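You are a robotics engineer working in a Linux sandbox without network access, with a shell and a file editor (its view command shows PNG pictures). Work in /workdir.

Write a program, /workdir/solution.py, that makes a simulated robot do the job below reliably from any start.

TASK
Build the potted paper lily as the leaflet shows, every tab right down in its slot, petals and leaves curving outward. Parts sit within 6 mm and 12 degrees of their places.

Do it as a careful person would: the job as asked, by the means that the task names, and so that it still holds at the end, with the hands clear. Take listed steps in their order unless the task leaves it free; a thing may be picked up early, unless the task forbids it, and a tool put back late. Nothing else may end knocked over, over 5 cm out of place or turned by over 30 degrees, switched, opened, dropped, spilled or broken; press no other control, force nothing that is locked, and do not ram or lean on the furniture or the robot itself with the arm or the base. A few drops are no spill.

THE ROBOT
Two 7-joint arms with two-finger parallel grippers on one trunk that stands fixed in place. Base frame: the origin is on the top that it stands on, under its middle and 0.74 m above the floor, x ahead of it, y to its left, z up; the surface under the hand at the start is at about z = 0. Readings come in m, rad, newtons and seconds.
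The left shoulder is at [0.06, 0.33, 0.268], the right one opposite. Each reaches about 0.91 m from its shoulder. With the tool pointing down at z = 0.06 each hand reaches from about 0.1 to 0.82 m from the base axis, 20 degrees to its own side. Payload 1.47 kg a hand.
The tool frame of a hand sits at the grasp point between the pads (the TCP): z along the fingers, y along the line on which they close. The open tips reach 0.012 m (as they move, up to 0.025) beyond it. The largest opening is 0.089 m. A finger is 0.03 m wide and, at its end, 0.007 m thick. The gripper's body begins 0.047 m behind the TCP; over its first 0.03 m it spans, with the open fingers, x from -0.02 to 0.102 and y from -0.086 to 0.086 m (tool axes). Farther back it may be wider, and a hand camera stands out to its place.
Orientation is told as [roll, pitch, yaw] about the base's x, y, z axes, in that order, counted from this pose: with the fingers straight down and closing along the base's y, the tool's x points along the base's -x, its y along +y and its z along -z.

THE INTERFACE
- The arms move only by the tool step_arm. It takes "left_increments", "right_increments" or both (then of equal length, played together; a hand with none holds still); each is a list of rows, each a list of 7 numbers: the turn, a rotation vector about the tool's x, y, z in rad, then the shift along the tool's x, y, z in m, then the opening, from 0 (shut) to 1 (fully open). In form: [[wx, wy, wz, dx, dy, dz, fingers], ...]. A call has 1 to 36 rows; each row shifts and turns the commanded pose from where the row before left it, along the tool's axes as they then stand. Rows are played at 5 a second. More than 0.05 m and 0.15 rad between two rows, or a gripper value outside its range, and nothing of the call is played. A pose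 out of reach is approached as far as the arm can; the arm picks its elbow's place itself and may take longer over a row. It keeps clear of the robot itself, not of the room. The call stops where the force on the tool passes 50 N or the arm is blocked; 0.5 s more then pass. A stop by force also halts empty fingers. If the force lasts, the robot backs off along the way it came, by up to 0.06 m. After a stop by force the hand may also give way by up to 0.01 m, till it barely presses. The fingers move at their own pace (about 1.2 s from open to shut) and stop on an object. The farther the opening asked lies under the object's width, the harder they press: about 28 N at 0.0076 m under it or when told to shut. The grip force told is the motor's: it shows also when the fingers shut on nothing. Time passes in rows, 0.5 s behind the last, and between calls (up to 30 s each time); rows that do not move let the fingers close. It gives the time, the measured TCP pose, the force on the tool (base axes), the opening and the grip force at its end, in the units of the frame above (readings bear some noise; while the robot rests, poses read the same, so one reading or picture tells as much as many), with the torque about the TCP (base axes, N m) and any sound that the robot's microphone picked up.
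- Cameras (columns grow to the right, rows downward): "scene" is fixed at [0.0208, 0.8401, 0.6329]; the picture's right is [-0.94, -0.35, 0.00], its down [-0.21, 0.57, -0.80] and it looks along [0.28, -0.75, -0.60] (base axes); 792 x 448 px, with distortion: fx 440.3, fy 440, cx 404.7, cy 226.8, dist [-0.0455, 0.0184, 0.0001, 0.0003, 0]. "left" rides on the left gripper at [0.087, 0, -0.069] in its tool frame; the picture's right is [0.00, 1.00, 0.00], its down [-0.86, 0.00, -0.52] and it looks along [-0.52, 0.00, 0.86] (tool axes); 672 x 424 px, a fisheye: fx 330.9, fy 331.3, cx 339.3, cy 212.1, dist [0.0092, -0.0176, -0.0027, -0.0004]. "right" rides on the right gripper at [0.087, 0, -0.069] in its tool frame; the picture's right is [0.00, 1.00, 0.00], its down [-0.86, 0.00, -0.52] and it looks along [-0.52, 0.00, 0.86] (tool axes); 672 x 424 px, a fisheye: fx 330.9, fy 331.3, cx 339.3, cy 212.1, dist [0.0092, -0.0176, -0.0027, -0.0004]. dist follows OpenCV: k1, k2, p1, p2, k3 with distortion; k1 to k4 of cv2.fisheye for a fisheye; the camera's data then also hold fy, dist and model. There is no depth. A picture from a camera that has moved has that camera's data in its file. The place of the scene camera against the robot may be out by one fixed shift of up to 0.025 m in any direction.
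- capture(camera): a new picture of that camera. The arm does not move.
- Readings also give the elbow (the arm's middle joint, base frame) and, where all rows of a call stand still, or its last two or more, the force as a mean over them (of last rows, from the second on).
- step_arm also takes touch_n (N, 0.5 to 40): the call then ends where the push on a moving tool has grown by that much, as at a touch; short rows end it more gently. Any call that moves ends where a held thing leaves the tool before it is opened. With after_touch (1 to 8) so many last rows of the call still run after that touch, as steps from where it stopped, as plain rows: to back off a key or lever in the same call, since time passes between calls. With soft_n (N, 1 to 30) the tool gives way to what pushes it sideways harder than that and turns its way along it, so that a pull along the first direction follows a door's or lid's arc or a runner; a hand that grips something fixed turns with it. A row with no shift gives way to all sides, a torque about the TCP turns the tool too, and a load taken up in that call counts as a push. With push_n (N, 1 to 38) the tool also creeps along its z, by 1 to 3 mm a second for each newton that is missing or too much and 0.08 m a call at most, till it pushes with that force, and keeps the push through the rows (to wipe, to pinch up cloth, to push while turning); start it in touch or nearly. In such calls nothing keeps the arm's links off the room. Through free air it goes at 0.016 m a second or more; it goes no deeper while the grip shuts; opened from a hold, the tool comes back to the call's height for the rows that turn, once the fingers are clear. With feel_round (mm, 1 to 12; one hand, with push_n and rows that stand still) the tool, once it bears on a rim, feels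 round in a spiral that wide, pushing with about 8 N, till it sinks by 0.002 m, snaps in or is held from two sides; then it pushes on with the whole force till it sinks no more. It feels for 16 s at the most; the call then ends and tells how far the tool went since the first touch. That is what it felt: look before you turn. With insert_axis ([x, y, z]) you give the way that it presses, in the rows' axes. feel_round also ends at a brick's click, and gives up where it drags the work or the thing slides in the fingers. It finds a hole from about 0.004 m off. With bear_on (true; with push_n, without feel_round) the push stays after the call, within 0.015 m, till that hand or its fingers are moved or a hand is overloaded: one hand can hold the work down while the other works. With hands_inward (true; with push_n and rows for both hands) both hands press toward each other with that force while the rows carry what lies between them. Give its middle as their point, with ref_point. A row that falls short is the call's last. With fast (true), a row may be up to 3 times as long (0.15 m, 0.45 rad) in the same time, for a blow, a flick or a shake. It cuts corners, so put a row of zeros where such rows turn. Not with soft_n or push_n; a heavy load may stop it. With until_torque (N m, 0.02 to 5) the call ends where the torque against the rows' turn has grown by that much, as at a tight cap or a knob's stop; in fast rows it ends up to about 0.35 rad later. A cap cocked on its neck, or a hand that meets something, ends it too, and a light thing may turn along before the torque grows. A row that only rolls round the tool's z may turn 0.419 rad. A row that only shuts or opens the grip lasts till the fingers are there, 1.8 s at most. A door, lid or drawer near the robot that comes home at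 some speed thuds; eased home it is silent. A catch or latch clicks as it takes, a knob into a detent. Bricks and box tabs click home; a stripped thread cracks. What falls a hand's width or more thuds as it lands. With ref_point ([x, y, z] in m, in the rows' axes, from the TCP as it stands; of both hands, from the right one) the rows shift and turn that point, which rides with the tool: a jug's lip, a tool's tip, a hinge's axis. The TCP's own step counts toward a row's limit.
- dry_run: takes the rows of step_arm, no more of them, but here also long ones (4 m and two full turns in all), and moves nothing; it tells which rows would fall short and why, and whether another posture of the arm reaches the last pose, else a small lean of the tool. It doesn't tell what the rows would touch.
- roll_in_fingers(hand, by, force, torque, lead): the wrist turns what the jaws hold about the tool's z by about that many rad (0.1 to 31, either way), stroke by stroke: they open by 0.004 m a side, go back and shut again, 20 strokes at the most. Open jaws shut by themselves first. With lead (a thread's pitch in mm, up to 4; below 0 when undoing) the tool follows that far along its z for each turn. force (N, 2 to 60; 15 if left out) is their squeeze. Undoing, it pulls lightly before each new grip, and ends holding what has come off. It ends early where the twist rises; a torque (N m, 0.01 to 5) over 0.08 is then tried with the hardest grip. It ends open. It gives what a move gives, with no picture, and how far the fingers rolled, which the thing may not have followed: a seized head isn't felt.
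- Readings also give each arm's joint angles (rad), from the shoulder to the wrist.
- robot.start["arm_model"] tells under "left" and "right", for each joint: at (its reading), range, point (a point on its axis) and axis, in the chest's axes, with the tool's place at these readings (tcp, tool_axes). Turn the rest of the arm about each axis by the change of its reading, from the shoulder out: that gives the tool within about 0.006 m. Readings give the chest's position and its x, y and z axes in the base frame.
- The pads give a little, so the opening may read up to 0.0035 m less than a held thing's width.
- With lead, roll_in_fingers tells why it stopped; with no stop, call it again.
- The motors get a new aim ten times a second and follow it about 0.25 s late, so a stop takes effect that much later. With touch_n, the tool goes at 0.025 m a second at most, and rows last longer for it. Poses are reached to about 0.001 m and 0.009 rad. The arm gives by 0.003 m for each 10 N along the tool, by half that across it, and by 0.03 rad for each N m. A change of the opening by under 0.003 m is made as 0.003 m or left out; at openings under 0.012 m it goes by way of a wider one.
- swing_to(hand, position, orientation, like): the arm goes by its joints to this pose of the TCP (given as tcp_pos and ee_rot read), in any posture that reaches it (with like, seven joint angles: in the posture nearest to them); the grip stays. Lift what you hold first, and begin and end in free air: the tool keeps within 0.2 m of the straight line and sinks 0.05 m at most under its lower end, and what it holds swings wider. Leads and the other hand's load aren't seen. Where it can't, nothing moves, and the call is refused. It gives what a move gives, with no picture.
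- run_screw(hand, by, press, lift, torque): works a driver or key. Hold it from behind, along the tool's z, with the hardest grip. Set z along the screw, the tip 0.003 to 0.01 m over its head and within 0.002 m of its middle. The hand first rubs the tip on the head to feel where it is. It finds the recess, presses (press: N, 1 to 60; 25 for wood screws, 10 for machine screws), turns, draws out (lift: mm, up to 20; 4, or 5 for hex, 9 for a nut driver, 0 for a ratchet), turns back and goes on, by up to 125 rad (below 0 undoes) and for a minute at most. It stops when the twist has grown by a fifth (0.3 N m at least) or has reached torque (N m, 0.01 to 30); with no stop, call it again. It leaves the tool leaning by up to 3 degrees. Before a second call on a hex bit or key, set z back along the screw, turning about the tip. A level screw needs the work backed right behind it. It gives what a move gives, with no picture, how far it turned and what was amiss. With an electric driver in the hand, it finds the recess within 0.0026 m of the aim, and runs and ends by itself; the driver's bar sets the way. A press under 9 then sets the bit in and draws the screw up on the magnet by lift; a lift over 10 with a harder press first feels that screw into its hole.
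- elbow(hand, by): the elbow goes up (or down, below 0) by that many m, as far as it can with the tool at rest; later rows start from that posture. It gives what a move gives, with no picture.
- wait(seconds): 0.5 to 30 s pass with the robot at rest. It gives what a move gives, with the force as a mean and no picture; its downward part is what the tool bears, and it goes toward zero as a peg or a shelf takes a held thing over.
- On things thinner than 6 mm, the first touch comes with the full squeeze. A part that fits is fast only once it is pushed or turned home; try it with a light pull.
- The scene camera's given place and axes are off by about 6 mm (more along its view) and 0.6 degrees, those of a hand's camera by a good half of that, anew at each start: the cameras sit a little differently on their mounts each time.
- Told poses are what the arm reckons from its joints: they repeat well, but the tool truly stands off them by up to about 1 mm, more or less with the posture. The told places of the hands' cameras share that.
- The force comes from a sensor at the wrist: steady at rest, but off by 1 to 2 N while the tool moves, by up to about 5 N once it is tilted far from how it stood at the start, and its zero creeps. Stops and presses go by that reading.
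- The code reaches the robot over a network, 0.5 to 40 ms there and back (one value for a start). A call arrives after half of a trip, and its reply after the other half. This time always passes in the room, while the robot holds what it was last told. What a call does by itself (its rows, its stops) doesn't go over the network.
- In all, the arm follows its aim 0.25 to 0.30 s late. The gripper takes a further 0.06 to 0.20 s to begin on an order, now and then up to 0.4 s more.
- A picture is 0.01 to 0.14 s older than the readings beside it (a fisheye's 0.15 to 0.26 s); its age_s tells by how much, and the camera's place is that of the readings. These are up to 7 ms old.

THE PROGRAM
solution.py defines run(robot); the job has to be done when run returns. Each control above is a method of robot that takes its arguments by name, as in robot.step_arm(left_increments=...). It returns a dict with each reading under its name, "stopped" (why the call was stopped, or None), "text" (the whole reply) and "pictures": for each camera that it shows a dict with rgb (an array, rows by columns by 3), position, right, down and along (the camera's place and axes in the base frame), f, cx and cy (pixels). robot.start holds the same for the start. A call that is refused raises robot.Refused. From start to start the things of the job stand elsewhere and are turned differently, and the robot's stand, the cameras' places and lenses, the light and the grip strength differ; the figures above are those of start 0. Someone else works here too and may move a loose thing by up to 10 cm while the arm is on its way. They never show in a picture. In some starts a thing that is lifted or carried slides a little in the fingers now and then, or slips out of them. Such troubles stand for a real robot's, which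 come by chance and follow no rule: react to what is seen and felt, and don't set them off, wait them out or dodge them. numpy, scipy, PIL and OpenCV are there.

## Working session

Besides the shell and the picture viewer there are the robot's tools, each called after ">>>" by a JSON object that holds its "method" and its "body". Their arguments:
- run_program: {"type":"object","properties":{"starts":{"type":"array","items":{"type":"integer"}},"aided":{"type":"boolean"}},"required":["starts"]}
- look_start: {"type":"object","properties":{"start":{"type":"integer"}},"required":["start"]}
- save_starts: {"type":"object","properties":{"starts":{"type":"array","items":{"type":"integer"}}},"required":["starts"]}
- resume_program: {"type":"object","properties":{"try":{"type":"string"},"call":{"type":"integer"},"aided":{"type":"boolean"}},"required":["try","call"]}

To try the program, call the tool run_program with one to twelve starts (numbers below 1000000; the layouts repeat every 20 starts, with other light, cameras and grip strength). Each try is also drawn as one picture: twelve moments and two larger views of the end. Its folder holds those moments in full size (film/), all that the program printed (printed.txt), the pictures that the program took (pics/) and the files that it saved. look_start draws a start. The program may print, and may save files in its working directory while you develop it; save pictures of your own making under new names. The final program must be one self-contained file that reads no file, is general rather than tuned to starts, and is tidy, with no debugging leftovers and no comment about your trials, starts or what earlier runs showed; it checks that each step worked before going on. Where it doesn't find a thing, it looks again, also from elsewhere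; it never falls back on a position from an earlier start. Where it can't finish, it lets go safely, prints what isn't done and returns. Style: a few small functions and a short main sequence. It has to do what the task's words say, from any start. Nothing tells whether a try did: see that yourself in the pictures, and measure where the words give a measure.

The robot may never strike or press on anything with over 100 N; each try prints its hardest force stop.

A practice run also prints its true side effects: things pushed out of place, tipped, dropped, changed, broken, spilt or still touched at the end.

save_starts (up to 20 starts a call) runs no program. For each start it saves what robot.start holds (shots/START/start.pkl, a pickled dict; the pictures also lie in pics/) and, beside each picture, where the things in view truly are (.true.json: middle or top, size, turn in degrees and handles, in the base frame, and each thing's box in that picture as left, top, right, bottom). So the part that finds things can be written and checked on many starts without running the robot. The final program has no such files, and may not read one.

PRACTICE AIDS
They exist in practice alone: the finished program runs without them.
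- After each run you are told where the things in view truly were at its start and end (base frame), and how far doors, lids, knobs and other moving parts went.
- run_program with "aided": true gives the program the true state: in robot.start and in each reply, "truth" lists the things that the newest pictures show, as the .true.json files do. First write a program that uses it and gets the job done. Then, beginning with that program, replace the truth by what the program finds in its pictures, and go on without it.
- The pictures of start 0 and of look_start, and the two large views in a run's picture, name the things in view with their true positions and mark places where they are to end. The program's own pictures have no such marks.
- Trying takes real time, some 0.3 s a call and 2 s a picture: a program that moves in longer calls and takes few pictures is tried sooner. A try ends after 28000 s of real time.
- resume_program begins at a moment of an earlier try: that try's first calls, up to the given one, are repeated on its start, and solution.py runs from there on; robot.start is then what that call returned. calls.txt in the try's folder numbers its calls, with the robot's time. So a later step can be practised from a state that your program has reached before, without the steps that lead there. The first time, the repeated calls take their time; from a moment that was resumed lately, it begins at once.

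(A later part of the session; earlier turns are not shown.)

```bash
cd /workdir; cat src/30_arm.py src/40_motion.py
```

```text
# ---------------------------------------------------------------- the robot's body

def beads(a, b, count, radius):
    return np.c_[np.linspace(a, b, count), np.full(count, radius)]


@functools.cache
def hand_spheres(width):
    """Spheres (x, y, z, radius) that cover a gripper and its camera, in the tool frame."""
    y, z = width / 2, finger_tip(width)
    finger = [beads((-0.0115, y + 0.0035, z - back), (0.0115, y + 0.0035, z - back), 5, 0.0036)
              for back in (0.0035, 0.009, 0.015)]
    finger += [beads((-0.015, y + side, z), (0.015, y + side, z), 3, 0) for side in (0, 0.007)]
    finger += [beads((-0.010, y + 0.006, z - back), (0.010, y + 0.006, z - back), 3, 0.006)
               for back in (0.023, 0.033)]
    finger += [beads((x, y + 0.011, z - 0.046), (x, y + 0.030, z - 0.063), 3, 0.009) for x in (-0.008, 0.008)]
    finger += [beads((-0.007, y + 0.032, z - 0.065), (0.007, y + 0.032, z - 0.065), 2, 0.013),
               beads((0, y + 0.032, z - 0.065), (0, 0.04, -0.091), 4, 0.013)[1:]]
    finger = np.vstack(finger)
    body = [beads((0, -0.034, -0.068), (0, 0.034, -0.068), 5, 0.023),
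            beads((0, -0.022, -0.092), (0, 0.022, -0.092), 3, 0.032),
            beads((0, 0, -0.12), (0, 0, -0.18), 3, 0.046),
            beads((-0.032, 0, -0.09), (-0.035, 0, -0.115), 2, 0.023),
            beads((0.04, 0, -0.115), (0.075, 0, -0.093), 3, 0.013),
            beads((0.092, 0, -0.078), (0.092, 0, -0.078), 1, 0.022)]
    return np.vstack([finger, finger * [1, -1, 1, 1]] + body)


def carried(frames, spheres):
    """The points or spheres as each of these frames carries them."""
    centres = spheres[:, :3] @ frames[..., :3, :3].swapaxes(-1, -2) + frames[..., None, :3, 3]
    return np.concatenate([centres, np.broadcast_to(spheres, centres.shape[:-1] + spheres.shape[1:])[..., 3:]], -1)


def sphere_gap(many, others):
    """For each set of spheres, its least distance to the others."""
    flat = many.reshape(-1, 4)
    gaps = (cdist(flat[:, :3], others[:, :3]) - others[:, 3]).min(1) - flat[:, 3]
    return gaps.reshape(many.shape[:-1]).min(-1)


POLE = np.vstack([beads((0, 0, 0.02), (0, 0, 0.07), 2, 0.05), beads((0.03, 0, 0.1), (-0.1, 0, 0.1), 5, 0.04),
                  beads((-0.03, 0, 0.12), (-0.17, 0, 0.75), 16, 0.045), [(-0.15, 0, 0.85, 0.09)]])

SPARE = np.array([0.3, 0.2, 0.3, 0.1, 0.3, 0.2, 0.3])
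STRAIGHT_ELBOW = 0.5


class Chain:
    """The kinematics of one arm; postures come in arrays of shape (n, 7)."""

    def __init__(self, start, hand):
        model = start["arm_model"][hand]
        chest = pose(start["chest position"], np.array(start["chest axes"]).T)
        self.zero = np.array(model["at"])
        self.low, self.high = np.array(model["range"]).T
        self.low[3] = STRAIGHT_ELBOW
        self.points = apply(chest, model["point"])
        self.axes = unit(np.array(model["axis"]) @ chest[:3, :3].T)
        tool_axes = Rotation.from_matrix(np.array(model["tool_axes"]).T).as_matrix()
        self.tool = chest @ pose(model["tcp"], tool_axes)
        p, a = self.points, self.axes * np.sign(self.axes[0, 2])
        self.column = np.vstack([[*p[0, :2], 0, 0.068], beads(p[0] * [1, 1, 0.12], p[0] * [1, 1, 0.75], 8, 0.053)])
        shoulder, elbow, bend = p[1] + 0.07 * a[1], p[3] - 0.07 * a[3], p[4] - 0.255 * a[4]
        upper = [beads(p[1] - 0.015 * a[1], p[2] - 0.04 * a[2], 5, 0.056), beads(shoulder, shoulder + 0.115 * a[2], 3, 0.058)]
        fore = [beads(p[3] + 0.015 * a[3], p[3] - 0.015 * a[3], 2, 0.054), beads(elbow, bend - 0.07 * a[3], 3, 0.06),
                beads(bend, bend + 0.11 * a[4], 3, 0.052)]
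        neck = beads(p[5] - 0.04 * a[5] - 0.1 * a[4], p[5] - 0.07 * a[5], 3, 0.048)
        wrist = [beads(p[5] - 0.025 * a[5], p[5] + 0.02 * a[5], 2, 0.048),
                 beads(*apply(self.tool, [(0, 0, -0.21), (0, 0, -0.26)]), 2, 0.046)]
        self.links = {1: np.vstack(upper), 3: np.vstack(fore), 4: neck, 5: np.vstack(wrist)}

    def motions(self, q):
        """How each link has moved from where the model tells it."""
        spins = Rotation.from_rotvec(((q - self.zero)[..., None] * self.axes).reshape(-1, 3)).as_matrix()
        steps = np.tile(np.eye(4), (len(q), 7, 1, 1))
        steps[..., :3, :3] = spins.reshape(-1, 7, 3, 3)
        steps[..., :3, 3] = self.points - (steps[..., :3, :3] @ self.points[..., None])[..., 0]
        for joint in range(1, 7):
            steps[:, joint] = steps[:, joint - 1] @ steps[:, joint]
        return steps

    def tool_pose(self, q):
        return self.motions(np.atleast_2d(q))[:, 6] @ self.tool

    def spheres(self, q):
        motions = self.motions(q)
        return np.concatenate([carried(motions[:, joint], spheres) for joint, spheres in self.links.items()], 1)

    def strain(self, q):
        """How awkward postures are (a leaning elbow, a flipped wrist, joints near their ends), and the slope of that."""
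        over = q - np.clip(q, self.low + 2 * SPARE, self.high - 2 * SPARE)
        weights = np.array([0.15, 0.15, 0.5, 0, 0.05, 0, 0])
        folded = 5 * np.maximum(q[..., 3] - 2.5, 0) ** 2 + 3 * ramp(q[..., 5], 0.5, 0.1)
        return (weights * q ** 2 + 12 * over ** 2).sum(-1) + folded, weights * q + 12 * over

    def solve(self, targets, q, relax=0.25, rounds=45):
        """Postures, sought from q on, that put the tool at the targets, and which of them do."""
        q = np.array(q, float)
        for count in range(rounds):
            motions = self.motions(q)
            tool = motions[:, 6] @ self.tool
            miss = np.c_[targets[:, :3, 3] - tool[:, :3, 3],
                         0.3 * Rotation.from_matrix(targets[:, :3, :3] @ tool[:, :3, :3].swapaxes(1, 2)).as_rotvec()]
            axes = (motions[..., :3, :3] @ self.axes[..., None])[..., 0]
            points = (motions[..., :3, :3] @ self.points[..., None])[..., 0] + motions[..., :3, 3]
            slopes = np.concatenate([np.cross(axes, tool[:, None, :3, 3] - points), 0.3 * axes], 2)
            ease = -np.clip(relax * self.strain(q)[1], -0.2, 0.2) * (count < rounds - 6)
            wanted = miss - np.einsum("nji,nj->ni", slopes, ease)
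            damping = (0.05 * (miss ** 2).sum(1) + 1e-5)[:, None, None] * np.eye(6)
            step = ease + (slopes @ np.linalg.solve(slopes.swapaxes(1, 2) @ slopes + damping, wanted[..., None]))[..., 0]
            q += step / np.maximum(1, np.abs(step).max(1, keepdims=True) / 0.6)
            q = (q + np.pi) % (2 * np.pi) - np.pi
        return q, np.linalg.norm(miss, axis=1) < 0.3 * MM


# ---------------------------------------------------------------- moving among things

def box(centre, half):
    return shift(*centre), np.array(half)


BOARD = [box((0.045, 0, 0), (0.15, 0.37, 0.008)),
         *(box((-0.055, y, 0), (0.015, 0.095, 0.024)) for y in (0.23, -0.23)),
         *(box((0.095, y, 0), (0.02, 0.02, 0.024)) for y in (0.17, -0.15))]
OUT_OF_BOUNDS = [(shift(0.222, -0.02) @ turn("y", 24) @ shift(0.15, 0, 0.145), np.array([0.15, 0.3, 0.15])),
                 box((0.92, 0, 0), (0.5, 2, 2)), box((0, -1.205, 0), (2, 0.5, 2))]
POT = Shape([rod((9, 56, 56, 71), (42, 53, 56, 56), ORANGE, sides=24), rod((71, 95, 104, 121), (8, 8, 26, 26), GREEN)])


@dataclass(eq=False)
class Part:
    kind: Kind
    frame: np.ndarray
    seat: Seat = None
    lost: bool = False
    snags: list = field(default_factory=list)

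    @property
    def middle(self):
        return apply(self.frame, self.kind.shape.middle)


class Room:
    """What is known of the table: the board, the pot, the parts, and the space to stay out of.

    While the parts are not known, all that is lower than the floor is taken to be in the way.
    """

    def __init__(self):
        self.site = self.board = self.pot = None
        self.parts = []
        self.floor = 0.1

    def distance(self, points, ignore=None):
        """How far points are from everything but one part."""
        flat = x, y, z = np.vstack([*points.reshape(-1, 3).T])
        if self.board is None:
            return np.min([z - 0.16, np.maximum(z - 0.27, 0.52 - x), 0.68 - x, 0.5 + y], 0).reshape(points.shape[:-1])
        boxes = [(inv(base @ frame), half) for base, things in ((self.board, BOARD), (self.site, OUT_OF_BOUNDS))
                 for frame, half in things]
        beyond = [np.abs(into[:3, :3] @ flat + into[:3, 3:]) - half[:, None] for into, half in boxes]
        radial = np.hypot(x - self.pot[0, 3], y - self.pot[1, 3])
        beyond += [np.array([radial - radius, np.abs(z - height) - half])
                   for radius, height, half in ((0.056, 0, 0.071), (0.009, 0.09, 0.02), (0.026, 0.108, 0.013))]
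        gaps = np.min([z, *(np.linalg.norm(np.maximum(b, 0), axis=0) + np.minimum(b.max(0), 0) for b in beyond)], 0)
        for part in self.parts:
            near = np.linalg.norm(flat - part.middle[:, None], axis=0) < np.minimum(gaps, 0.09) + 0.065
            if part is not ignore and near.any():
                gaps[near] = np.minimum(gaps[near], part.kind.shape.tree.query(apply(inv(part.frame), flat.T[near]))[0])
        return gaps.reshape(points.shape[:-1])

    def clearance(self, spheres, ignore=None):
        gaps = np.minimum(self.distance(spheres[..., :3], ignore), spheres[..., 2] - self.floor)
        return (gaps - spheres[..., 3]).min(-1)


REACH = np.array([0.5, 0.5, 0.35, 0.4, 0.25, 0.3, 0.12])
CARRY_SPACE = np.array([0.22, 0.45, 0.38])
ELBOW_BACK, ARM_BERTH = -0.125, 0.014


@dataclass
class Plan:
    """The posture from which an arm follows one of the lines offered to it."""
    cost: float
    index: int
    posture: np.ndarray
    line: np.ndarray


class Arm:
    """One arm with its gripper, its camera and the part that it holds."""

    def __init__(self, robot, readings, room, hand):
        self.robot, self.readings, self.room, self.hand = robot, readings, room, hand
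        self.chain = Chain(robot.start, hand)
        self.side = 1 if hand == "left" else -1
        self.aim, self.opening, self.rest = self.tool, self.width, self.posture
        self.mount, self.shunned, self.trail = np.eye(4), np.zeros((0, 7)), []
        self.other = self.load = self.hold = self.grip = None

    def read(self, name):
        return np.array(self.readings[f"{self.hand}_{name}"])

    @property
    def width(self):
        return float(self.read("width"))

    @property
    def posture(self):
        return self.read("joint angles")

    @property
    def tool(self):
        return pose(self.read("tcp_pos"), Rotation.from_euler("xyz", self.read("ee_rot")).as_matrix()) @ DOWN

    def call(self, control, **arguments):
        try:
            reply = getattr(self.robot, control)(**arguments)
        except self.robot.Refused as refusal:
            raise Refusal(f"{control} was refused: {refusal}") from refusal
        self.readings.update(reply)
        if self.load:
            self.load.frame = self.tool @ self.hold
        if reply.get("stopped"):
            self.aim = self.tool
            raise Setback(f"the {self.hand} arm {reply['stopped']}")
        if "short by" in reply.get("text", ""):
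            self.aim = self.tool
            raise Refusal(f"the {self.hand} arm fell short")
        return reply

    def hand_shape(self, width=None, kind=None, hold=None):
        """Spheres over the hand and over a part in it, in the tool frame; by default as they are now."""
        if width is None:
            width = max(self.opening, self.width)
            kind, hold = self.load and self.load.kind, self.hold
        cloud = apply(hold, kind.shape.cloud[::5]) if kind else np.zeros((0, 3))
        return np.vstack([hand_spheres(width), np.c_[cloud, np.full(len(cloud), MM)]])

    def body(self, posture, hand=None):
        posture = posture[None]
        hand = carried(self.chain.tool_pose(posture), self.hand_shape() if hand is None else hand)
        return np.vstack([self.chain.column, self.chain.spheres(posture)[0], hand[0]])

    def clearance(self, postures, hand, beside, ignore=None):
        """The least gaps in each posture: to the room, and to the robot's body with the spheres beside it."""
        beside, column = (spheres + (spheres[:, 3:] > 0.04) * (0, 0, 0, ARM_BERTH) for spheres in (beside, self.chain.column))
        links, hand = self.chain.spheres(postures), carried(self.chain.tool_pose(postures), hand)
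        outer = np.concatenate([links[:, 8:], hand], 1)
        folds = [np.linalg.norm(a[:, :, None, :3] - b[:, None, :, :3], axis=-1) - a[:, :, None, 3] - b[:, None, :, 3]
                 for a, b in ((outer[:, 8:], links[:, :8]), (hand[:, -1:], links[:, 8:19]))]
        to_room = np.minimum(self.room.clearance(hand, ignore), self.room.clearance(links) - 0.012)
        to_body = np.min([sphere_gap(outer, np.vstack([POLE, beside, column])),
                          sphere_gap(links[:, :8], np.vstack([POLE, beside])), links[:, 9, 0] - ELBOW_BACK,
                          *(fold.min((1, 2)) for fold in folds)], 0)
        return np.c_[to_room, to_body]

    def seeds(self, targets, count):
        """Postures from which to seek each target: the present one and others at random."""
        way = targets[:, :2, 3] - 0.2 * targets[:, :2, 2] - self.chain.points[0, :2]
        seeds = rng.normal((0, -0.2, 0, 1.8, 0, 1.1, 0), (0.3, 0.3, 0.4, 0.4, 1.2, 0.4, 1.7), (len(targets), count, 7))
        seeds[:, 1::4, 3:6] += (0.9, np.pi, -1.6)
        seeds[..., 0] -= np.arctan2(way[:, 1], way[:, 0])[:, None]
        seeds[:, 0] = self.posture
        return seeds.reshape(-1, 7)

    def plan(self, lines, hand=None, costs=0.0, ignore=None, beside=None, margin=MM):
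        """The best way to follow one of these lines of tool poses, or None. Hands may differ from line to line."""
        lines = np.array(lines).reshape(len(lines), -1, 4, 4)
        hand = self.hand_shape() if hand is None else np.array(hand)
        hands = np.broadcast_to(hand, (len(lines), *hand.shape[-2:]))
        beside = self.other.body(self.other.rest, hand_spheres(0.06)) if beside is None else beside
        spheres = np.array([carried(*pair) for pair in zip(lines, hands)])
        gaps = self.room.clearance(np.concatenate([spheres, (spheres[:, 1:] + spheres[:, :-1]) / 2], 1), ignore)
        costs = costs + 0.003 / np.maximum(gaps.min(1), 1e-4)
        fit = np.flatnonzero((gaps.min(1) > margin) & (gaps[:, 0] > 5 * MM))
        fit = fit[sphere_gap(spheres[fit, -1], np.vstack([POLE, beside, self.chain.column])) > 0.01]
        fit = fit[np.argsort(costs[fit])]
        best = None
        for batch in np.array_split(fit, range(40, len(fit), 40))[:6] if len(fit) else []:
            if best and best.cost < costs[batch[0]] + 2.5:
                break
            count = max(8, 60 // len(batch))
            chosen = np.repeat(batch, count)
            q, good = self.chain.solve(lines[chosen, 0], self.seeds(lines[batch, 0], count))
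            track = [q]
            for step in range(1, lines.shape[1]):
                q, reached = self.chain.solve(lines[chosen, step], q, 0, 6)
                good &= reached & (np.abs(q - track[-1]).max(1) < 0.5)
                track.append(q)
            track = np.stack(track, 1)
            good &= (np.minimum(track - self.chain.low, self.chain.high - track) > SPARE).all((1, 2))
            total = costs[chosen] + self.chain.strain(track)[0].max(1) + 0.03 * ((track[:, 0] - self.posture) ** 2).sum(1)
            total += 8 * (cdist(track[:, 0], self.shunned) < 0.5).sum(1)
            for k in np.flatnonzero(good)[np.argsort(total[good])][:60]:
                if best and best.cost < total[k]:
                    break
                gaps = self.clearance(track[k], hands[chosen[k]], beside, ignore).min(0)
                cost = total[k] + 8 * ramp(gaps[1], 0.03, 0)
                if (gaps > (margin, 3 * MM)).all() and (best is None or cost < best.cost):
                    best = Plan(cost, chosen[k], track[k, 0], lines[chosen[k]])
        return best

    def stray(self, posture):
        """A posture near this one, likely with the tool higher up, or one on the way to the arm's rest."""
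        if rng.random() < 0.35:
            posture = posture + rng.random() * (self.rest - posture) + rng.normal(0, 0.3, 7)
        else:
            tool, size = self.chain.tool_pose(posture), rng.uniform(0.01, 0.1)
            target = shift(*rng.normal((0, 0, size), 0.7 * size)) @ tool @ shift(z=-0.4 * size)
            posture = self.chain.solve(target, posture[None], 0, 4)[0][0]
        return np.clip(posture, self.chain.low + 0.08, self.chain.high - 0.08)

    def route(self, goal, detour):
        """Postures by way of which the arm gets to the goal in straight moves of its joints.

        Two trees of paths grow toward each other; the first one begins along the way by which the arm came.
        A part is carried low over the middle of the table, if that can be done.
        """
        hand, beside = self.hand_shape(), self.other.body(self.other.posture)

        def gaps(postures):
            inside = np.ones(len(postures))
            if self.load:
                inside = (CARRY_SPACE - np.abs(self.chain.tool_pose(postures)[:, :3, 3] - self.room.site[:3, 3])).min(1)
            return np.c_[self.clearance(postures, hand, beside, self.load), inside]

        ends = np.array([self.posture, goal])
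        at_ends = gaps(ends)
        if at_ends[1, 1] < 0:
            raise Setback(f"the {self.other.hand} arm is in the way")

        def advance(a, b):
            """The last free posture on the way from a to b, or None. Near the ends, smaller gaps will do."""
            postures = np.linspace(a, b, int(np.linalg.norm((a - b) * REACH) / 0.012) + 3)[1:]
            wanted = (at_ends - 0.3 * np.abs(at_ends) - MM + 1.5 * margins[0] * cdist(postures, ends)[..., None]).min(1)
            free = (gaps(postures) > np.minimum(wanted, margins)).all(1)
            return b if free.all() else postures[free.argmin() // 2] if free[:2].all() else None

        def grow(tree, target):
            """Extends the nearest path of a tree toward the target, and gives the new path or None."""
            path = min(tree, key=lambda path: np.linalg.norm((path[-1] - target) * REACH))
            reached = advance(path[-1], target)
            tree += [] if reached is None else [path + [reached]]
            return None if reached is None else tree[-1]

        for margins in np.array([(25, 40, 0), (14, 22, -60), (14, 22, -np.inf), (7, 11, -np.inf), (7, 2, -np.inf)]) * MM:
            if not detour and advance(ends[0], goal) is goal:
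                return [goal]
            trees = [[[end]] for end in ends]
            for earlier in self.trail[:-5:-1]:
                grow(trees[0], earlier)
            for count in range(150):
                tree, opposite = trees[count % 2], trees[1 - count % 2]
                first = grow(tree, self.stray(tree[rng.integers(len(tree))][-1]))
                second = first and grow(opposite, first[-1])
                if second and second[-1] is first[-1]:
                    path = (first + second[-2::-1])[::-1 if count % 2 else 1]
                    way = [0]
                    while way[-1] < len(path) - 1:
                        way.append(next(k for k in range(len(path) - 1 - (len(way) == 1), way[-1], -1)
                                        if k == way[-1] + 1 or advance(path[way[-1]], path[k]) is path[k]))
                    return [path[k] for k in way[1:]]
        raise Setback(f"the {self.hand} arm finds no free way")

    def swing(self, goal, target=None):
        """Goes to a posture through free air, in hops so short that the robot takes the way that was checked."""
        for detour in range(4):
            with contextlib.suppress(Refusal):
                for via in self.route(goal, detour):
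                    count = int(np.abs((via - self.posture) * (1, 1, 1, 1, 0.7, 0.7, 0.35)).max() / 0.9) + 1
                    for posture in np.linspace(self.posture, via, count + 1)[1:]:
                        self.hop(posture, target if np.allclose(posture, goal) else None)
                return
        self.shun(goal)
        raise Setback(f"the {self.hand} arm is refused every way")

    def shun(self, posture):
        """Makes plans avoid a posture that has not worked."""
        self.shunned = np.vstack([self.shunned, posture])

    def hop(self, posture, target=None, halvings=2):
        """One straight move of the joints. If the robot refuses it, it is made in halves, and at last in rows."""
        target = self.chain.tool_pose(posture)[0] if target is None else target
        angles = Rotation.from_matrix((target @ inv(DOWN))[:3, :3]).as_euler("xyz")
        try:
            self.call("swing_to", hand=self.hand, position=target[:3, 3].tolist(), orientation=angles.tolist(),
                      like=posture.tolist())
        except Refusal:
            if halvings:
                self.hop((self.posture + posture) / 2, None, halvings - 1)
                self.hop(posture, target, halvings - 1)
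            else:
                self.slide(target, touch_n=10)
        self.aim = target
        self.trail.append(self.posture)
        if np.abs(posture - self.posture).max() > 0.5 or gap(self.tool, target)[0] > 0.01:
            self.aim = self.tool
            raise Refusal(f"the {self.hand} arm went astray")

    def go(self, plan):
        if plan is None:
            raise Setback(f"the {self.hand} arm cannot get there")
        self.swing(plan.posture, plan.line[0])

    def slide(self, target, pace=0.012, still=0, **guard):
        """Moves the tool in a straight line, by this much a row."""
        shifted, turned = target[:3, 3] - self.aim[:3, 3], untwist(inv(self.aim) @ target)[3:]
        count = int(np.clip(max(np.linalg.norm(shifted) / pace, np.linalg.norm(turned) / 0.08) + 1, 1, 32))
        axes = (self.aim @ twist(np.outer(np.arange(count) / count, np.r_[0, 0, 0, turned])))[:, :3, :3]
        rows = [[*turned / count, *shifted @ a / count] for a in axes] + [[0] * 6] * still
        self.aim = target
        self.play(rows, **guard)

    def play(self, rows, **guard):
        rows = [[*map(float, row), float(min(1, self.opening / 0.089))] for row in rows]
        self.call("step_arm", **{f"{self.hand}_increments": rows}, **guard)

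    def jaws(self, width):
        self.opening = width
        self.play([[0] * 6])

    def park(self):
        if np.abs(self.posture - self.rest).max() > 0.1:
            self.swing(self.rest)

    def snap(self):
        """A picture, with the robot's own body marked as hiding what lies behind it."""
        self.call("wait", seconds=0.5)
        view = View(self.call("capture", camera=self.hand)["pictures"][self.hand], self.mount)
        own = carried(self.tool, hand_spheres(self.width))[:-7]
        view.hide_spheres(np.vstack([own, self.chain.column, POLE[:10],
                                     self.other.body(self.other.posture, hand_spheres(self.other.width))]))
        return view

    def stereo(self):
        """A picture from here, and another from a little aside if there is room for that."""
        views, here = [self.snap()], self.aim
        targets = here @ np.array([shift(0, 0.03, -0.012), shift(0, -0.03, -0.012), shift(-0.02, 0, -0.025), shift(z=-0.03)])
        postures, reached = self.chain.solve(targets, np.tile(self.posture, (len(targets), 1)), 0, 8)
        gaps = self.clearance(postures, self.hand_shape(), self.other.body(self.other.posture)).min(1)
        for target in targets[reached & (gaps > 0.012) & (np.abs(postures - self.posture).max(1) < 0.25)][:1]:
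            with contextlib.suppress(Refusal):
                self.slide(target)
            views.append(self.snap())
            self.slide(here)
        return views


def sight(target, azimuth, elevation, distance, roll=0):
    """The tool pose from which the hand's camera looks at a point, the fingers above it if it is not rolled."""
    eye = shift(*target) @ turn("z", azimuth) @ turn("y", -elevation) @ shift(distance)
    return eye @ turn("y", -90) @ turn("z", roll - 90) @ inv(CAMERA)
```

```bash
cd /workdir; cat src/50_survey.py
```

```text
# ---------------------------------------------------------------- finding things

def look(arm, targets, azimuths, elevations, distance, rolls=(0, 60, -60, 120, -120, 180), beside=None):
    """A picture from the handiest of these viewpoints."""
    poses = [sight(*way, distance, roll) for *way, roll in itertools.product(targets, azimuths, elevations, rolls)]
    arm.go(arm.plan(poses, beside=beside, margin=0.015))
    return arm.snap()


def take_turn(arm):
    arm.other.park()
    return arm


def first_sight(arms):
    """The pot's pose but for sixths of a turn, and the view that showed it."""
    for x, y in ((0.28, 0.2), (0.33, 0.12), (0.25, 0.32), (0.3, 0.03)):
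        for arm in arms:
            with contextlib.suppress(Setback):
                view = look(arm, [(x, arm.side * y, 0)], [180], [90], 0.46, (0, 180), arm.other.body(arm.other.posture))
                head = spot_head(view, np.array([0.3, arm.side * y]), (0.22, 0.45))
                if head is not None:
                    return head, view
    raise Setback("the pot is not to be seen")


def fit_board(views, guess):
    """The board's pose, by its wooden racks and the rim of its mat."""
    square = np.stack(np.meshgrid(np.linspace(-1, 1, 5), np.linspace(-1, 1, 21), 1), -1).reshape(-1, 3)
    wood = np.vstack([apply(frame, square * half * (0.9, 0.95, 1)) for frame, half in BOARD[1:]])
    rim, (frame, half) = square[np.abs(square[:, :2]).max(1) == 1], BOARD[0]
    tests = [(wood, WOOD, 1), *((apply(frame, rim * (half + (out, out, 0))), MAT, -np.sign(out)) for out in (-0.006, 0.006))]
    for size in (0.05, 0.02, 0.006, 0.002):
        frames = guess @ twist(np.vstack([np.zeros(6), rng.normal(0, size, (400, 6)) * (1, 1, 0, 0, 0, 2)]))
        scores = 0
        for view, (points, colour, sign) in itertools.product(views, tests):
            pixels = view.project(carried(frames, points))
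            scores += sign * (sample(cv2.GaussianBlur(view.maps[colour], (0, 0), 1 + 150 * size), pixels)
                              * view.within(pixels)).mean(1)
        guess = frames[scores.argmax()]
    return guess


def calibrate(arm, views, pot):
    """Finds how the camera sits on its mount from views of the holes in the head; gives the pot's pose."""
    sightings = []
    for view in views:
        head = spot_head(view, pot[:2, 3], (0.04, 0.04))
        if head is not None:
            head = head @ turn("z", 60 * round(heading(inv(head) @ pot) / 60))
            holes = [(seat, spot_hole(view, head @ seat.frame, seat.kind is STAMEN, 2.5 * MM)) for seat in SEATS[1:]]
            sightings += [(view, seat.frame[:3, 3], view.project(hole)) for seat, hole in holes if hole is not None]
    if len({id(view) for view, _, _ in sightings}) < 3:
        raise Setback("the head of the pot is not seen well enough")

    def misses(x):
        for view in views:
            view.frame = view.told @ twist(x[:6])
        placed = pot @ twist([x[6], x[7], x[8], 0, 0, x[9]])
        return np.concatenate([view.project(apply(placed, point)) - pixel for view, point, pixel in sightings]
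                              + [x / (0.004, 0.004, 0.004, 0.006, 0.006, 0.006, 1, 1, 0.0005, 10)])

    x = least_squares(misses, np.zeros(10), x_scale=MM).x
    misses(x)
    arm.mount = twist(x[:6])
    return pot @ twist([x[6], x[7], 0, 0, 0, x[9]])


def face_soil_slot(pot, views):
    """The pot's pose, turned by that sixth which points its x at the slot in the soil."""
    turns = [pot @ turn("z", angle) for angle in range(0, 360, 60)]
    votes = [sum(spot_hole(view, frame @ SEATS[0].frame, False, 2.5 * MM) is not None for view in views) for frame in turns]
    if max(votes) == 0:
        raise Setback("the slot in the soil is not to be seen")
    return turns[np.argmax(votes)]


def overview(arm, room, x=0.0):
    """Pictures from high over this arm's half of the table."""
    views = []
    for offsets in ((0.42, 0.36, 0.3), (0.14, 0.18, 0.22)):
        for offset in offsets:
            with contextlib.suppress(Setback):
                target = (0.24 + x, room.board[1, 3] + arm.side * offset, 0)
                views.append(look(arm, [target], [180], [90], 0.42, (0, 180, 30, -30, 150, -150)))
                break
    return views


def find_rest(arm):
    """A posture in which the arm is as far out of the other's way as the room allows."""
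    places = np.array(list(itertools.product((0.24, 0.33), np.arange(0.62, 0.25, -0.06), range(90, 271, 45))))
    poses = [shift(x, arm.side * y, 0.38) @ turn("z", angle) @ DOWN for x, y, angle in places]
    for margin in (0.03, 0.02, 0.01):
        plan = arm.plan(poses, costs=places[:, :2] @ (5, -20), beside=arm.other.chain.column, margin=margin)
        if plan:
            return plan.posture
    raise Setback(f"the {arm.hand} arm has no room to stand aside")


def get_bearings(arms, room):
    """Finds the pot and the board, calibrates both cameras on the pot, and gives the views taken."""
    room.pot, view = first_sight(arms)
    room.site = room.board = fit_board([view], shift(*room.pot[:3, 3]))
    for arm in arms:
        arm.rest = find_rest(arm)
    views, pots = [], []
    for arm in arms:
        own, head = overview(take_turn(arm), room), room.pot[:3, 3] + (0, 0, HEAD_HEIGHT)
        for azimuth, distance in ((0, 0.15), (90, 0.2), (180, 0.15), (270, 0.2)):
            with contextlib.suppress(Setback):
                own.append(look(arm, [head], np.add(azimuth, (-25, 0, 25)), (55, 65), distance, (0, 20, -20)))
        pots.append(calibrate(arm, own, room.pot))
        views += own
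    room.pot = face_soil_slot(pots[0] @ twist(untwist(inv(pots[0]) @ pots[1]) / 2), views)
    room.site = room.board = fit_board(views, room.board)
    return views


def follow_board(room, views):
    """If the board has been moved, takes the pot and the parts in it to have gone along."""
    board = fit_board(views, room.board)
    if np.greater(gap(board, room.board), (0.01, 2)).any():
        moved = board @ inv(room.board)
        room.board, room.pot = board, moved @ room.pot
        for part in room.parts:
            part.frame = moved @ part.frame if part.seat else part.frame


def hide_known(room, views, ignore=None):
    for view in views:
        view.hide_shape(POT, room.pot)
        for part in room.parts:
            if part is not ignore:
                view.hide_shape(part.kind.shape, part.frame)


def merit(shares):
    """How well a shape fits the best two views; others may show it hidden by things not yet known."""
    return np.sort(shares)[-2:].mean() if len(shares) else 0


def best_fit(trials, least):
    """The pose from the first of these fits that is good, else from the best one; None if that is poor, too."""
    fits = []
    for trial in trials:
        frame, shares = trial()
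        fits.append((merit(shares), frame))
        if merit(shares) > 0.88:
            break
    score, frame = max(fits, key=lambda fit: fit[0])
    return frame if score > least else None


def refit(room, part, views, buried=-1.0, least=0.52):
    """Sets a part's pose by pictures that should show it about where it is thought to be."""
    hide_known(room, views, part)
    search = functools.partial(recognise, part.kind.shape, views, part.middle, part.frame, buried)
    frame = best_fit([functools.partial(refine, part.kind.shape, part.frame, views, buried), search, search], least)
    part.lost = frame is None
    if part.lost:
        raise Setback(f"the {part.kind.name} is not where it should be")
    part.frame = frame


def nearest_views(views, place):
    return sorted((view for view in views if view.shows(place)), key=lambda view: np.linalg.norm(view.eye - place))[:4]


def identify(room, kind, views, place):
    """The part that two or more views show near a place, resting on something; or None."""
    views = nearest_views(views, place)
    frame = best_fit([functools.partial(recognise, kind.shape, views, place)] * 3, 0.64) if len(views) > 1 else None
    if frame is None:
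        return None
    gaps = room.distance(apply(frame, kind.shape.cloud))
    return Part(kind, frame) if gaps.min() < 0.012 and gaps[kind.shape.cloud[:, 2] > 0].min() > -0.01 else None


def still_there(part, views):
    """Tells if a part is where it was last seen, as far as these views show."""
    views = nearest_views(views, part.middle)
    frame, shares = refine(part.kind.shape, part.frame, views)
    fits = merit(shares) > 0.7 and np.less(gap(frame, part.frame), (6 * MM, 8)).all()
    return not part.lost and (fits or len(views) < 2)


def find_parts(room, views):
    """Adds the parts that these views show and that are not yet known; gives places that deserve a closer look."""
    hide_known(room, views)
    grid = apply(room.site, np.mgrid[-0.37:0.22:0.008, -0.7:0.68:0.008, 0.006:0.2:0.008].reshape(3, -1).T)
    grid = grid[(grid[:, 2] < 0.1) | (np.linalg.norm(grid[:, :2] - room.pot[:2, 3], axis=1) < 0.11)]
    unclear = []
    for kind in (STAMEN, SPRAY, PETAL):
        failed = [np.full(3, np.inf)]
        while len(failed) < 8 and sum(part.kind is kind for part in room.parts) < sum(s.kind is kind for s in SEATS):
            place = next((p for p in clusters(views, kind.colour, grid) if cdist([p], failed).min() > 0.02), None)
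            if place is None:
                unclear += failed[1:]
                break
            part = identify(room, kind, views, place)
            if part is None:
                failed.append(place)
                continue
            room.parts.append(part)
            for view in views:
                view.hide_shape(kind.shape, part.frame)
        else:
            unclear += failed[1:] * (len(failed) == 8)
    return unclear


def survey(arms, room, views=()):
    """Looks anew for the parts that are not in the pot, from ever more places while some are missing."""
    room.floor = 0.1
    views = list(views) or [view for arm in arms for view in overview(take_turn(arm), room, rng.uniform(-0.05, 0.05))]
    follow_board(room, views)
    room.parts = [part for part in room.parts if part.seat or still_there(part, views)]
    unclear = find_parts(room, views)
    for x in (-0.1, 0.1):
        if len(room.parts) == len(SEATS):
            break
        for arm in arms:
            views += overview(take_turn(arm), room, x)
            for place in [place for place in unclear if place[1] * arm.side > 0][:3]:
                with contextlib.suppress(Setback):
                    views.append(look(arm, [place], range(0, 360, 60), (60, 75), 0.27))
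        unclear = find_parts(room, views)
    room.floor = 0
```

```bash
cd /workdir; cat src/60_task.py
```

```text
# ---------------------------------------------------------------- taking parts

BACK = shift(z=-0.035)


def plan_grip(arm, part, grips, beside=None, whim=0.0):
    """The best way for an arm to close in on a part with one of these grips and to lift it, or None."""
    if not grips:
        return None
    tools = part.frame @ np.array([grip.frame for grip in grips])
    lines = np.stack([tools @ shift(z=-0.055), tools @ shift(z=-0.025), tools, shift(z=0.025) @ tools], 1)
    costs = np.array([grip.cost for grip in grips]) + rng.uniform(0, whim, len(grips))
    return arm.plan(lines, [hand_spheres(grip.wide) for grip in grips], costs, part, beside)


def insist(planner, *arguments):
    """The first plan that comes of a few searches, which draw on chance; or None."""
    return next(filter(None, (planner(*arguments) for _ in range(5))), None)


def holds(arm):
    return arm.load is not None and arm.width > arm.opening + 0.8 * MM


def check_hold(arm):
    if not holds(arm):
        raise Setback(f"the {arm.load.kind.name} slipped from the {arm.hand} hand")


def close_in(arm, part, grips, beside=None, whim=0.0):
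    """Brings the open hand before a part, and plans the grip anew for as long as its picture differs much."""
    for _ in range(3):
        plan = insist(plan_grip, arm, part, grips, beside, whim)
        if plan is None:
            raise Setback(f"the {arm.hand} hand cannot get at the {part.kind.name}")
        arm.jaws(grips[plan.index].wide)
        arm.go(plan)
        refit(arm.room, part, arm.stereo())
        near = [grip for grip in grips if np.less(gap(part.frame @ grip.frame, plan.line[2]), (0.015, 16)).all()]
        plan = plan_grip(arm, part, near, beside)
        if plan and np.abs(plan.posture - arm.posture).max() < 0.5:
            return near[plan.index]
    raise Setback(f"the {part.kind.name} is not seen clearly enough")


def grasp(arm, part, grips, beside=None, whim=0.0):
    grip = close_in(arm, part, grips, beside, whim)
    tool, arm.opening = part.frame @ grip.frame, grip.wide
    arm.slide(tool @ shift(z=-0.045))
    try:
        arm.slide(tool, 2.5 * MM, touch_n=5)
    except Setback:
        arm.slide(arm.aim @ shift(z=-1.5 * MM))
    arrived, arm.grip = gap(arm.tool, tool)[0] < 4.5 * MM, grip
    if arrived:
        arm.jaws(grip.asked)
    else:
        arm.shun(arm.posture)
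    if not (arrived and max(grip.asked + 0.8 * MM, grip.held - 6 * MM) < arm.width < grip.held + 4 * MM):
        release(arm)
        raise Setback(f"the {arm.hand} hand missed the {part.kind.name}")
    arm.load, arm.hold = part, inv(arm.tool) @ part.frame


def pick(arm, part, grips, whim):
    grasp(take_turn(arm), part, grips, whim=whim)
    arm.slide(shift(z=0.018) @ arm.aim, 2 * MM)
    arm.slide(shift(z=0.012) @ arm.aim)
    check_hold(arm)


def release(arm):
    """Opens the hand and draws it back."""
    arm.load = None
    arm.jaws(arm.grip.wide)
    arm.slide(arm.aim @ BACK, 6 * MM)


def plan_meeting(giver, taker):
    """Where in the air one hand should hold its part so that the other can take it with a final grip."""
    part, room = giver.load, giver.room
    axes = twist(np.c_[np.zeros((1500, 3)), Rotation.random(1500, random_state=rng).as_rotvec()])
    frames = twist(np.c_[rng.uniform((0.15, -0.3, 0.12), (0.45, 0.3, 0.3), (1500, 3)), np.zeros((1500, 3))]) @ axes
    tools = {giver: frames @ inv(giver.hold), taker: frames @ part.kind.final[0].frame}
    costs = sum(1 - tool[:, :3, 2] @ unit([0.25, -0.7 * arm.side, -0.7]) for arm, tool in tools.items())
    costs += 3 * frames[:, 2, 3] + 10 * np.maximum(0, 0.17 - np.linalg.norm(frames[:, :2, 3] - room.pot[:2, 3], axis=1))
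    found = []
    for k in np.argsort(costs)[:60]:
        offer = giver.plan([[tools[giver][k], tools[giver][k] @ BACK]], ignore=part, margin=0.02)
        if offer:
            beside = giver.body(offer.posture, hand_spheres(giver.grip.wide))
            taking = plan_grip(taker, Part(part.kind, frames[k]), part.kind.final, beside)
            found += [(costs[k] + offer.cost + taking.cost, offer)] if taking else []
        if len(found) == 4:
            break
    return min(found, key=lambda pair: pair[0])[1] if found else None


def meet(giver, taker):
    """Holds the part out and has the other hand grip it, too; that hand's pictures show how it is held."""
    part = giver.load
    check_hold(giver)
    take_turn(giver).go(plan_meeting(giver, taker))
    check_hold(giver)
    try:
        grasp(taker, part, part.kind.final, giver.body(giver.posture, hand_spheres(giver.grip.wide)))
    finally:
        giver.hold = inv(giver.tool) @ part.frame


def hand_over(giver, taker):
    persist(2, meet, giver, taker)
    release(giver)
    check_hold(taker)
    giver.park()


def lay_down(arm):
    """Lays the held part on a free spot, if it can be on one that both arms reach."""
    part, room, hand, count = arm.load, arm.room, arm.hand_shape(), 600
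    if not holds(arm):
        part.lost, arm.load = True, None
        return
    spins = np.c_[np.zeros((count, 3)), rng.normal(0, 0.45, (count, 2)), np.zeros(count)]
    yaws = np.c_[np.zeros((count, 5)), rng.uniform(-np.pi, np.pi, count)]
    frames = twist(yaws) @ twist(spins) @ DOWN @ arm.hold
    spots = np.c_[rng.uniform((0.13, -0.4), (0.45, 0.4), (count, 2)), np.full(count, 0.05)]
    frames[:, :3, 3] = spots - frames[:, :3, :3] @ part.kind.shape.middle
    tools = frames @ inv(arm.hold)
    spheres = carried(tools, hand)
    tools[:, 2, 3] += 0.013 - (spheres[..., 2] - spheres[..., 3]).min(1)
    heights = carried(tools @ arm.hold, part.kind.shape.middle[None])[:, 0, 2]
    footprints = carried(frames, part.kind.shape.dots[::4]) * (1, 1, 0) + (0, 0, 0.06)
    crowding = np.maximum(0, 0.05 - room.distance(footprints, part).min(1)) + np.abs(spots[:, 1]) / 10
    crowding += np.maximum(0, 0.19 - cdist(spots[:, :2], [room.pot[:2, 3], (0, 0)])).sum(1) / 2
    lines = np.stack([tools @ shift(z=-0.05), tools @ shift(z=-0.025), tools], 1)
    plan = arm.plan(lines, hand, 60 * heights + 100 * crowding, part)
    arm.go(plan)
    with contextlib.suppress(Setback):
        arm.slide(plan.line[-1], 3 * MM, touch_n=4)
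    release(arm)


# ---------------------------------------------------------------- setting parts

def plan_seat(arm, seat, hold, width):
    """The best way for an arm to bring a part that it holds like this into a seat, or None."""
    stages = [stage @ inv(hold) for stage in (seat.kind.hover, shift(z=0.025), shift(z=TAB), np.eye(4))]
    stages.insert(3, stages[3] @ BACK)
    lines = [arm.room.pot @ seat.frame @ turn("z", angle) @ stages for angle in seat.kind.turns]
    return arm.plan(lines, hand_spheres(width), ignore=arm.load)


def side_view(arm):
    """The other hand's picture of the held part from the side, in a list that is empty if there is no room for it."""
    views, sides = [], np.add.outer(heading(arm.tool @ turn("z", 90)) + np.array([0, 180]), (-40, -20, 0, 20, 40))
    with contextlib.suppress(Setback):
        views.append(look(arm.other, [arm.load.middle], sides.ravel(), (25, 40), 0.2, beside=arm.body(arm.posture)))
    take_turn(arm)
    return views


def take_aim(arm, seat, both_cameras):
    """Hovers by the seat and gives the tool's pose at which the part would sit in it.

    Where one picture shows both the part and the hole, the camera's own errors cancel.
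    """
    part, room = arm.load, arm.room
    for _ in range(3):
        plan = insist(plan_seat, arm, seat, arm.hold, arm.grip.wide)
        if plan is None:
            raise Setback(f"the {arm.hand} hand cannot set the {seat.name} as it holds it")
        place = plan.line[-1] @ arm.hold
        if gap(arm.tool, plan.line[0])[0] < 0.06 and np.abs(plan.posture - arm.posture).max() < 0.4:
            arm.slide(plan.line[0])
        else:
            arm.go(plan)
        view, before = arm.snap(), arm.hold
        refit(room, part, [view] + (side_view(arm) if both_cameras else []), least=0.4)
        arm.hold = inv(arm.tool) @ part.frame
        if np.less(gap(before, arm.hold), (6 * MM, 6)).all():
            break
    hole = spot_hole(view, place, seat.kind is STAMEN, 4 * MM)
    return (place if hole is None else pose(hole, place[:3, :3])) @ inv(arm.hold)


def lower(arm, seated):
    """Feels the part down its hole, giving way sideways where it rubs; tells if it went right down."""
    arm.slide(shift(z=TAB + 3 * MM) @ seated, 4 * MM, still=3)
    zero, place, rubs = arm.read("mean force"), np.array([0, 0, TAB + 1.5 * MM]), 0
    while rubs < 7:
        arm.slide(shift(*place) @ seated, still=3)
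        force = arm.read("mean force") - zero
        if place[2] < -8 * MM:
            raise Setback(f"the {arm.load.kind.name} meets nothing")
        if place[2] < 3 * MM:
            if force[2] > 2.6:
                return True
            place += np.r_[np.clip(0.15 * force[:2], -0.3, 0.3), -1] * MM
        elif force[2] > arm.load.kind.rub:
            rubs += 1
            place += np.r_[np.clip(0.45 * force[:2], -0.45, 0.45), -0.3 * (force[2] < 2 * arm.load.kind.rub)] * MM
        else:
            place += np.r_[0.2 * force[:2] * (np.abs(force[:2]) > 0.5), -0.8 if place[2] > 9.5 * MM else -1.5] * MM
    return False


def insert(arm, seat):
    """Sets the held part in its seat, aiming ever farther round the hole. The stamen hides its own tab from above."""
    part = arm.load
    aims = [(0, 0)] * 3 + [(1, angle) for angle in (0, 180, 90, 270)] + [(2, angle) for angle in range(0, 360, 60)]
    for count, (steps, angle) in enumerate(aims):
        offset = (turn("z", angle) @ shift(steps * part.kind.step))[:3, 3]
        seated = shift(*offset) @ take_aim(arm, seat, count > 1 or part.kind is STAMEN)
        arm.slide(shift(z=0.025) @ seated)
        try:
            if lower(arm, seated):
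                break
        except Setback:
            arm.slide(shift(z=0.033) @ arm.aim, 3 * MM)
            raise
        arm.slide(shift(z=0.025 + seated[2, 3] - arm.aim[2, 3]) @ arm.aim, 3 * MM)
    else:
        raise Setback(f"the {seat.name} does not go in")
    release(arm)
    check_seat(arm, part, seat)


def sits(room, part, seat):
    """Tells by its pose whether a part is right down in a seat."""
    local = inv(room.pot @ seat.frame) @ part.frame
    angle = min(gap(turn("z", angle), local)[1] for angle in seat.kind.turns)
    return np.linalg.norm(local[:3, 3]) < 6 * MM and local[2, 3] < 4 * MM and angle < 11


def check_seat(arm, part, seat):
    """Marks a part as seated once pictures from two or more sides show that it is."""
    views, place = [arm.snap()], arm.room.pot @ seat.frame
    for sides in ((-90, -60, 60, 90), (-100, -80, -45, -20), (20, 45, 80, 100)):
        with contextlib.suppress(Setback):
            views.append(look(arm, [place[:3, 3] + (0, 0, 0.03)], np.add(heading(place), sides), (40, 50, 65), 0.19))
            refit(arm.room, part, views, COLLAR)
            if sits(arm.room, part, seat):
                part.seat = seat
                return
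    raise Setback(f"the {seat.name} does not sit right")


# ---------------------------------------------------------------- the job

NO_WAY = 1000


def cost_of(plan):
    return NO_WAY if plan is None else plan.cost


def fetchings(arms, part):
    """For each arm, the cheapest way to get the part into its hand: its cost, the arm that picks, and the grips."""
    kind, ways = part.kind, {arm: [] for arm in arms}
    for grips in (kind.final, kind.passing, kind.others):
        for picker in arms:
            cost = cost_of(plan_grip(picker, part, grips)) + 5 * part.snags.count((picker, grips))
            ways[picker].append((cost + (0 if grips is kind.final else 12), picker, grips))
            ways[picker.other].append((cost + (4 if grips is kind.passing else 12), picker, grips))
        if all(min(way[0] for way in ways[arm]) < 12 for arm in arms):
            break
    return {arm: min(ways[arm], key=lambda way: way[0]) for arm in arms}


def choose(arms, room, seat):
    """The part and the arm for a seat, chosen so that the later seats can be served too, and how to fetch the part."""
    parts = [part for part in room.parts if part.kind is seat.kind and not part.seat]
    if not parts:
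        raise Setback(f"no {seat.kind.name} is to be seen")
    seats = [later for later in SEATS[SEATS.index(seat):] if later.kind is seat.kind][:len(parts)]
    setting = np.mean([[[cost_of(plan_seat(arm, later, inv(grip.frame), grip.wide)) for arm in arms] for later in seats]
                       for grip in seat.kind.final[:2]], 0)
    ways = [fetchings(arms, part) for part in parts]
    known = room.parts
    room.parts = known + [Part(later.kind, room.pot @ later.frame) for later in seats[:-1]]
    hindered = [fetchings(arms, part) for part in parts] if len(seats) > 1 else ways
    room.parts = known
    now, last = (np.array([[way[arm][0] for arm in arms] for way in each]) for each in (ways, hindered))
    urgency = np.where(now < NO_WAY, np.clip(last - now, 0, 30), -30)
    costs = setting[:, None] + now + np.linspace(0, 1, len(seats))[:, None, None] ** 0.5 * urgency
    index = linear_sum_assignment(costs.min(2))[1][0]
    arm = arms[costs[0, index].argmin()]
    return parts[index], arm, *ways[index][arm][1:]


def free_hands(arms):
    """Lays down what the hands hold and takes them out of the way."""
    for arm in sorted(arms, key=holds):
        if arm.load:
            persist(4, lay_down, arm)
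        with contextlib.suppress(Setback):
            persist(2, arm.park)


def fill(arms, room, seat, attempts):
    """One attempt to fill a seat; later ones begin by looking at everything anew."""
    attempt = next(attempts)
    if attempt:
        free_hands(arms)
        survey(arms, room)
    part, setter, picker, grips = choose(arms, room, seat)
    part.snags.append((picker, grips))
    pick(picker, part, grips, 0.4 * attempt)
    if picker is not setter and grips is part.kind.passing:
        hand_over(picker, setter)
    elif picker is not setter or grips is not part.kind.final:
        raise Setback(f"the {part.kind.name} has to be laid where it can be taken better")
    insert(setter, seat)


def inspect(arms, room):
    """Looks at the flower from all round and frees the seats that have lost their part; petals hide the stamen."""
    views, head = [], room.pot[:3, 3] + (0, 0, HEAD_HEIGHT)
    for arm in arms:
        for azimuth in (45, 135):
            with contextlib.suppress(Setback):
                views.append(look(take_turn(arm), [head], arm.side * np.add(azimuth, (-20, 0, 20)), (40, 50, 60), 0.26))
    for part in (part for part in room.parts if part.seat and part.kind is not STAMEN and len(views) > 1):
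        with contextlib.suppress(Setback):
            refit(room, part, views, COLLAR)
        if part.lost or not sits(room, part, part.seat):
            part.seat = None


def empty_seats(room):
    return [seat for seat in SEATS if all(part.seat is not seat for part in room.parts)]


def run(robot):
    room, readings = Room(), dict(robot.start)
    arms = left, right = [Arm(robot, readings, room, hand) for hand in HANDS]
    left.other, right.other = right, left
    try:
        survey(arms, room, persist(3, get_bearings, arms, room))
        for first in (0, 1):
            for seat in empty_seats(room):
                persist(14, fill, arms, room, seat, itertools.count(first))
            inspect(arms, room)
            if not empty_seats(room):
                break
    except Setback as setback:
        print(f"Giving up: {setback}")
    with contextlib.suppress(Setback):
        free_hands(arms)
    missing = ", ".join(seat.name for seat in empty_seats(room))
    print(f"Not done: {missing}" if missing else "The lily is built.")
```

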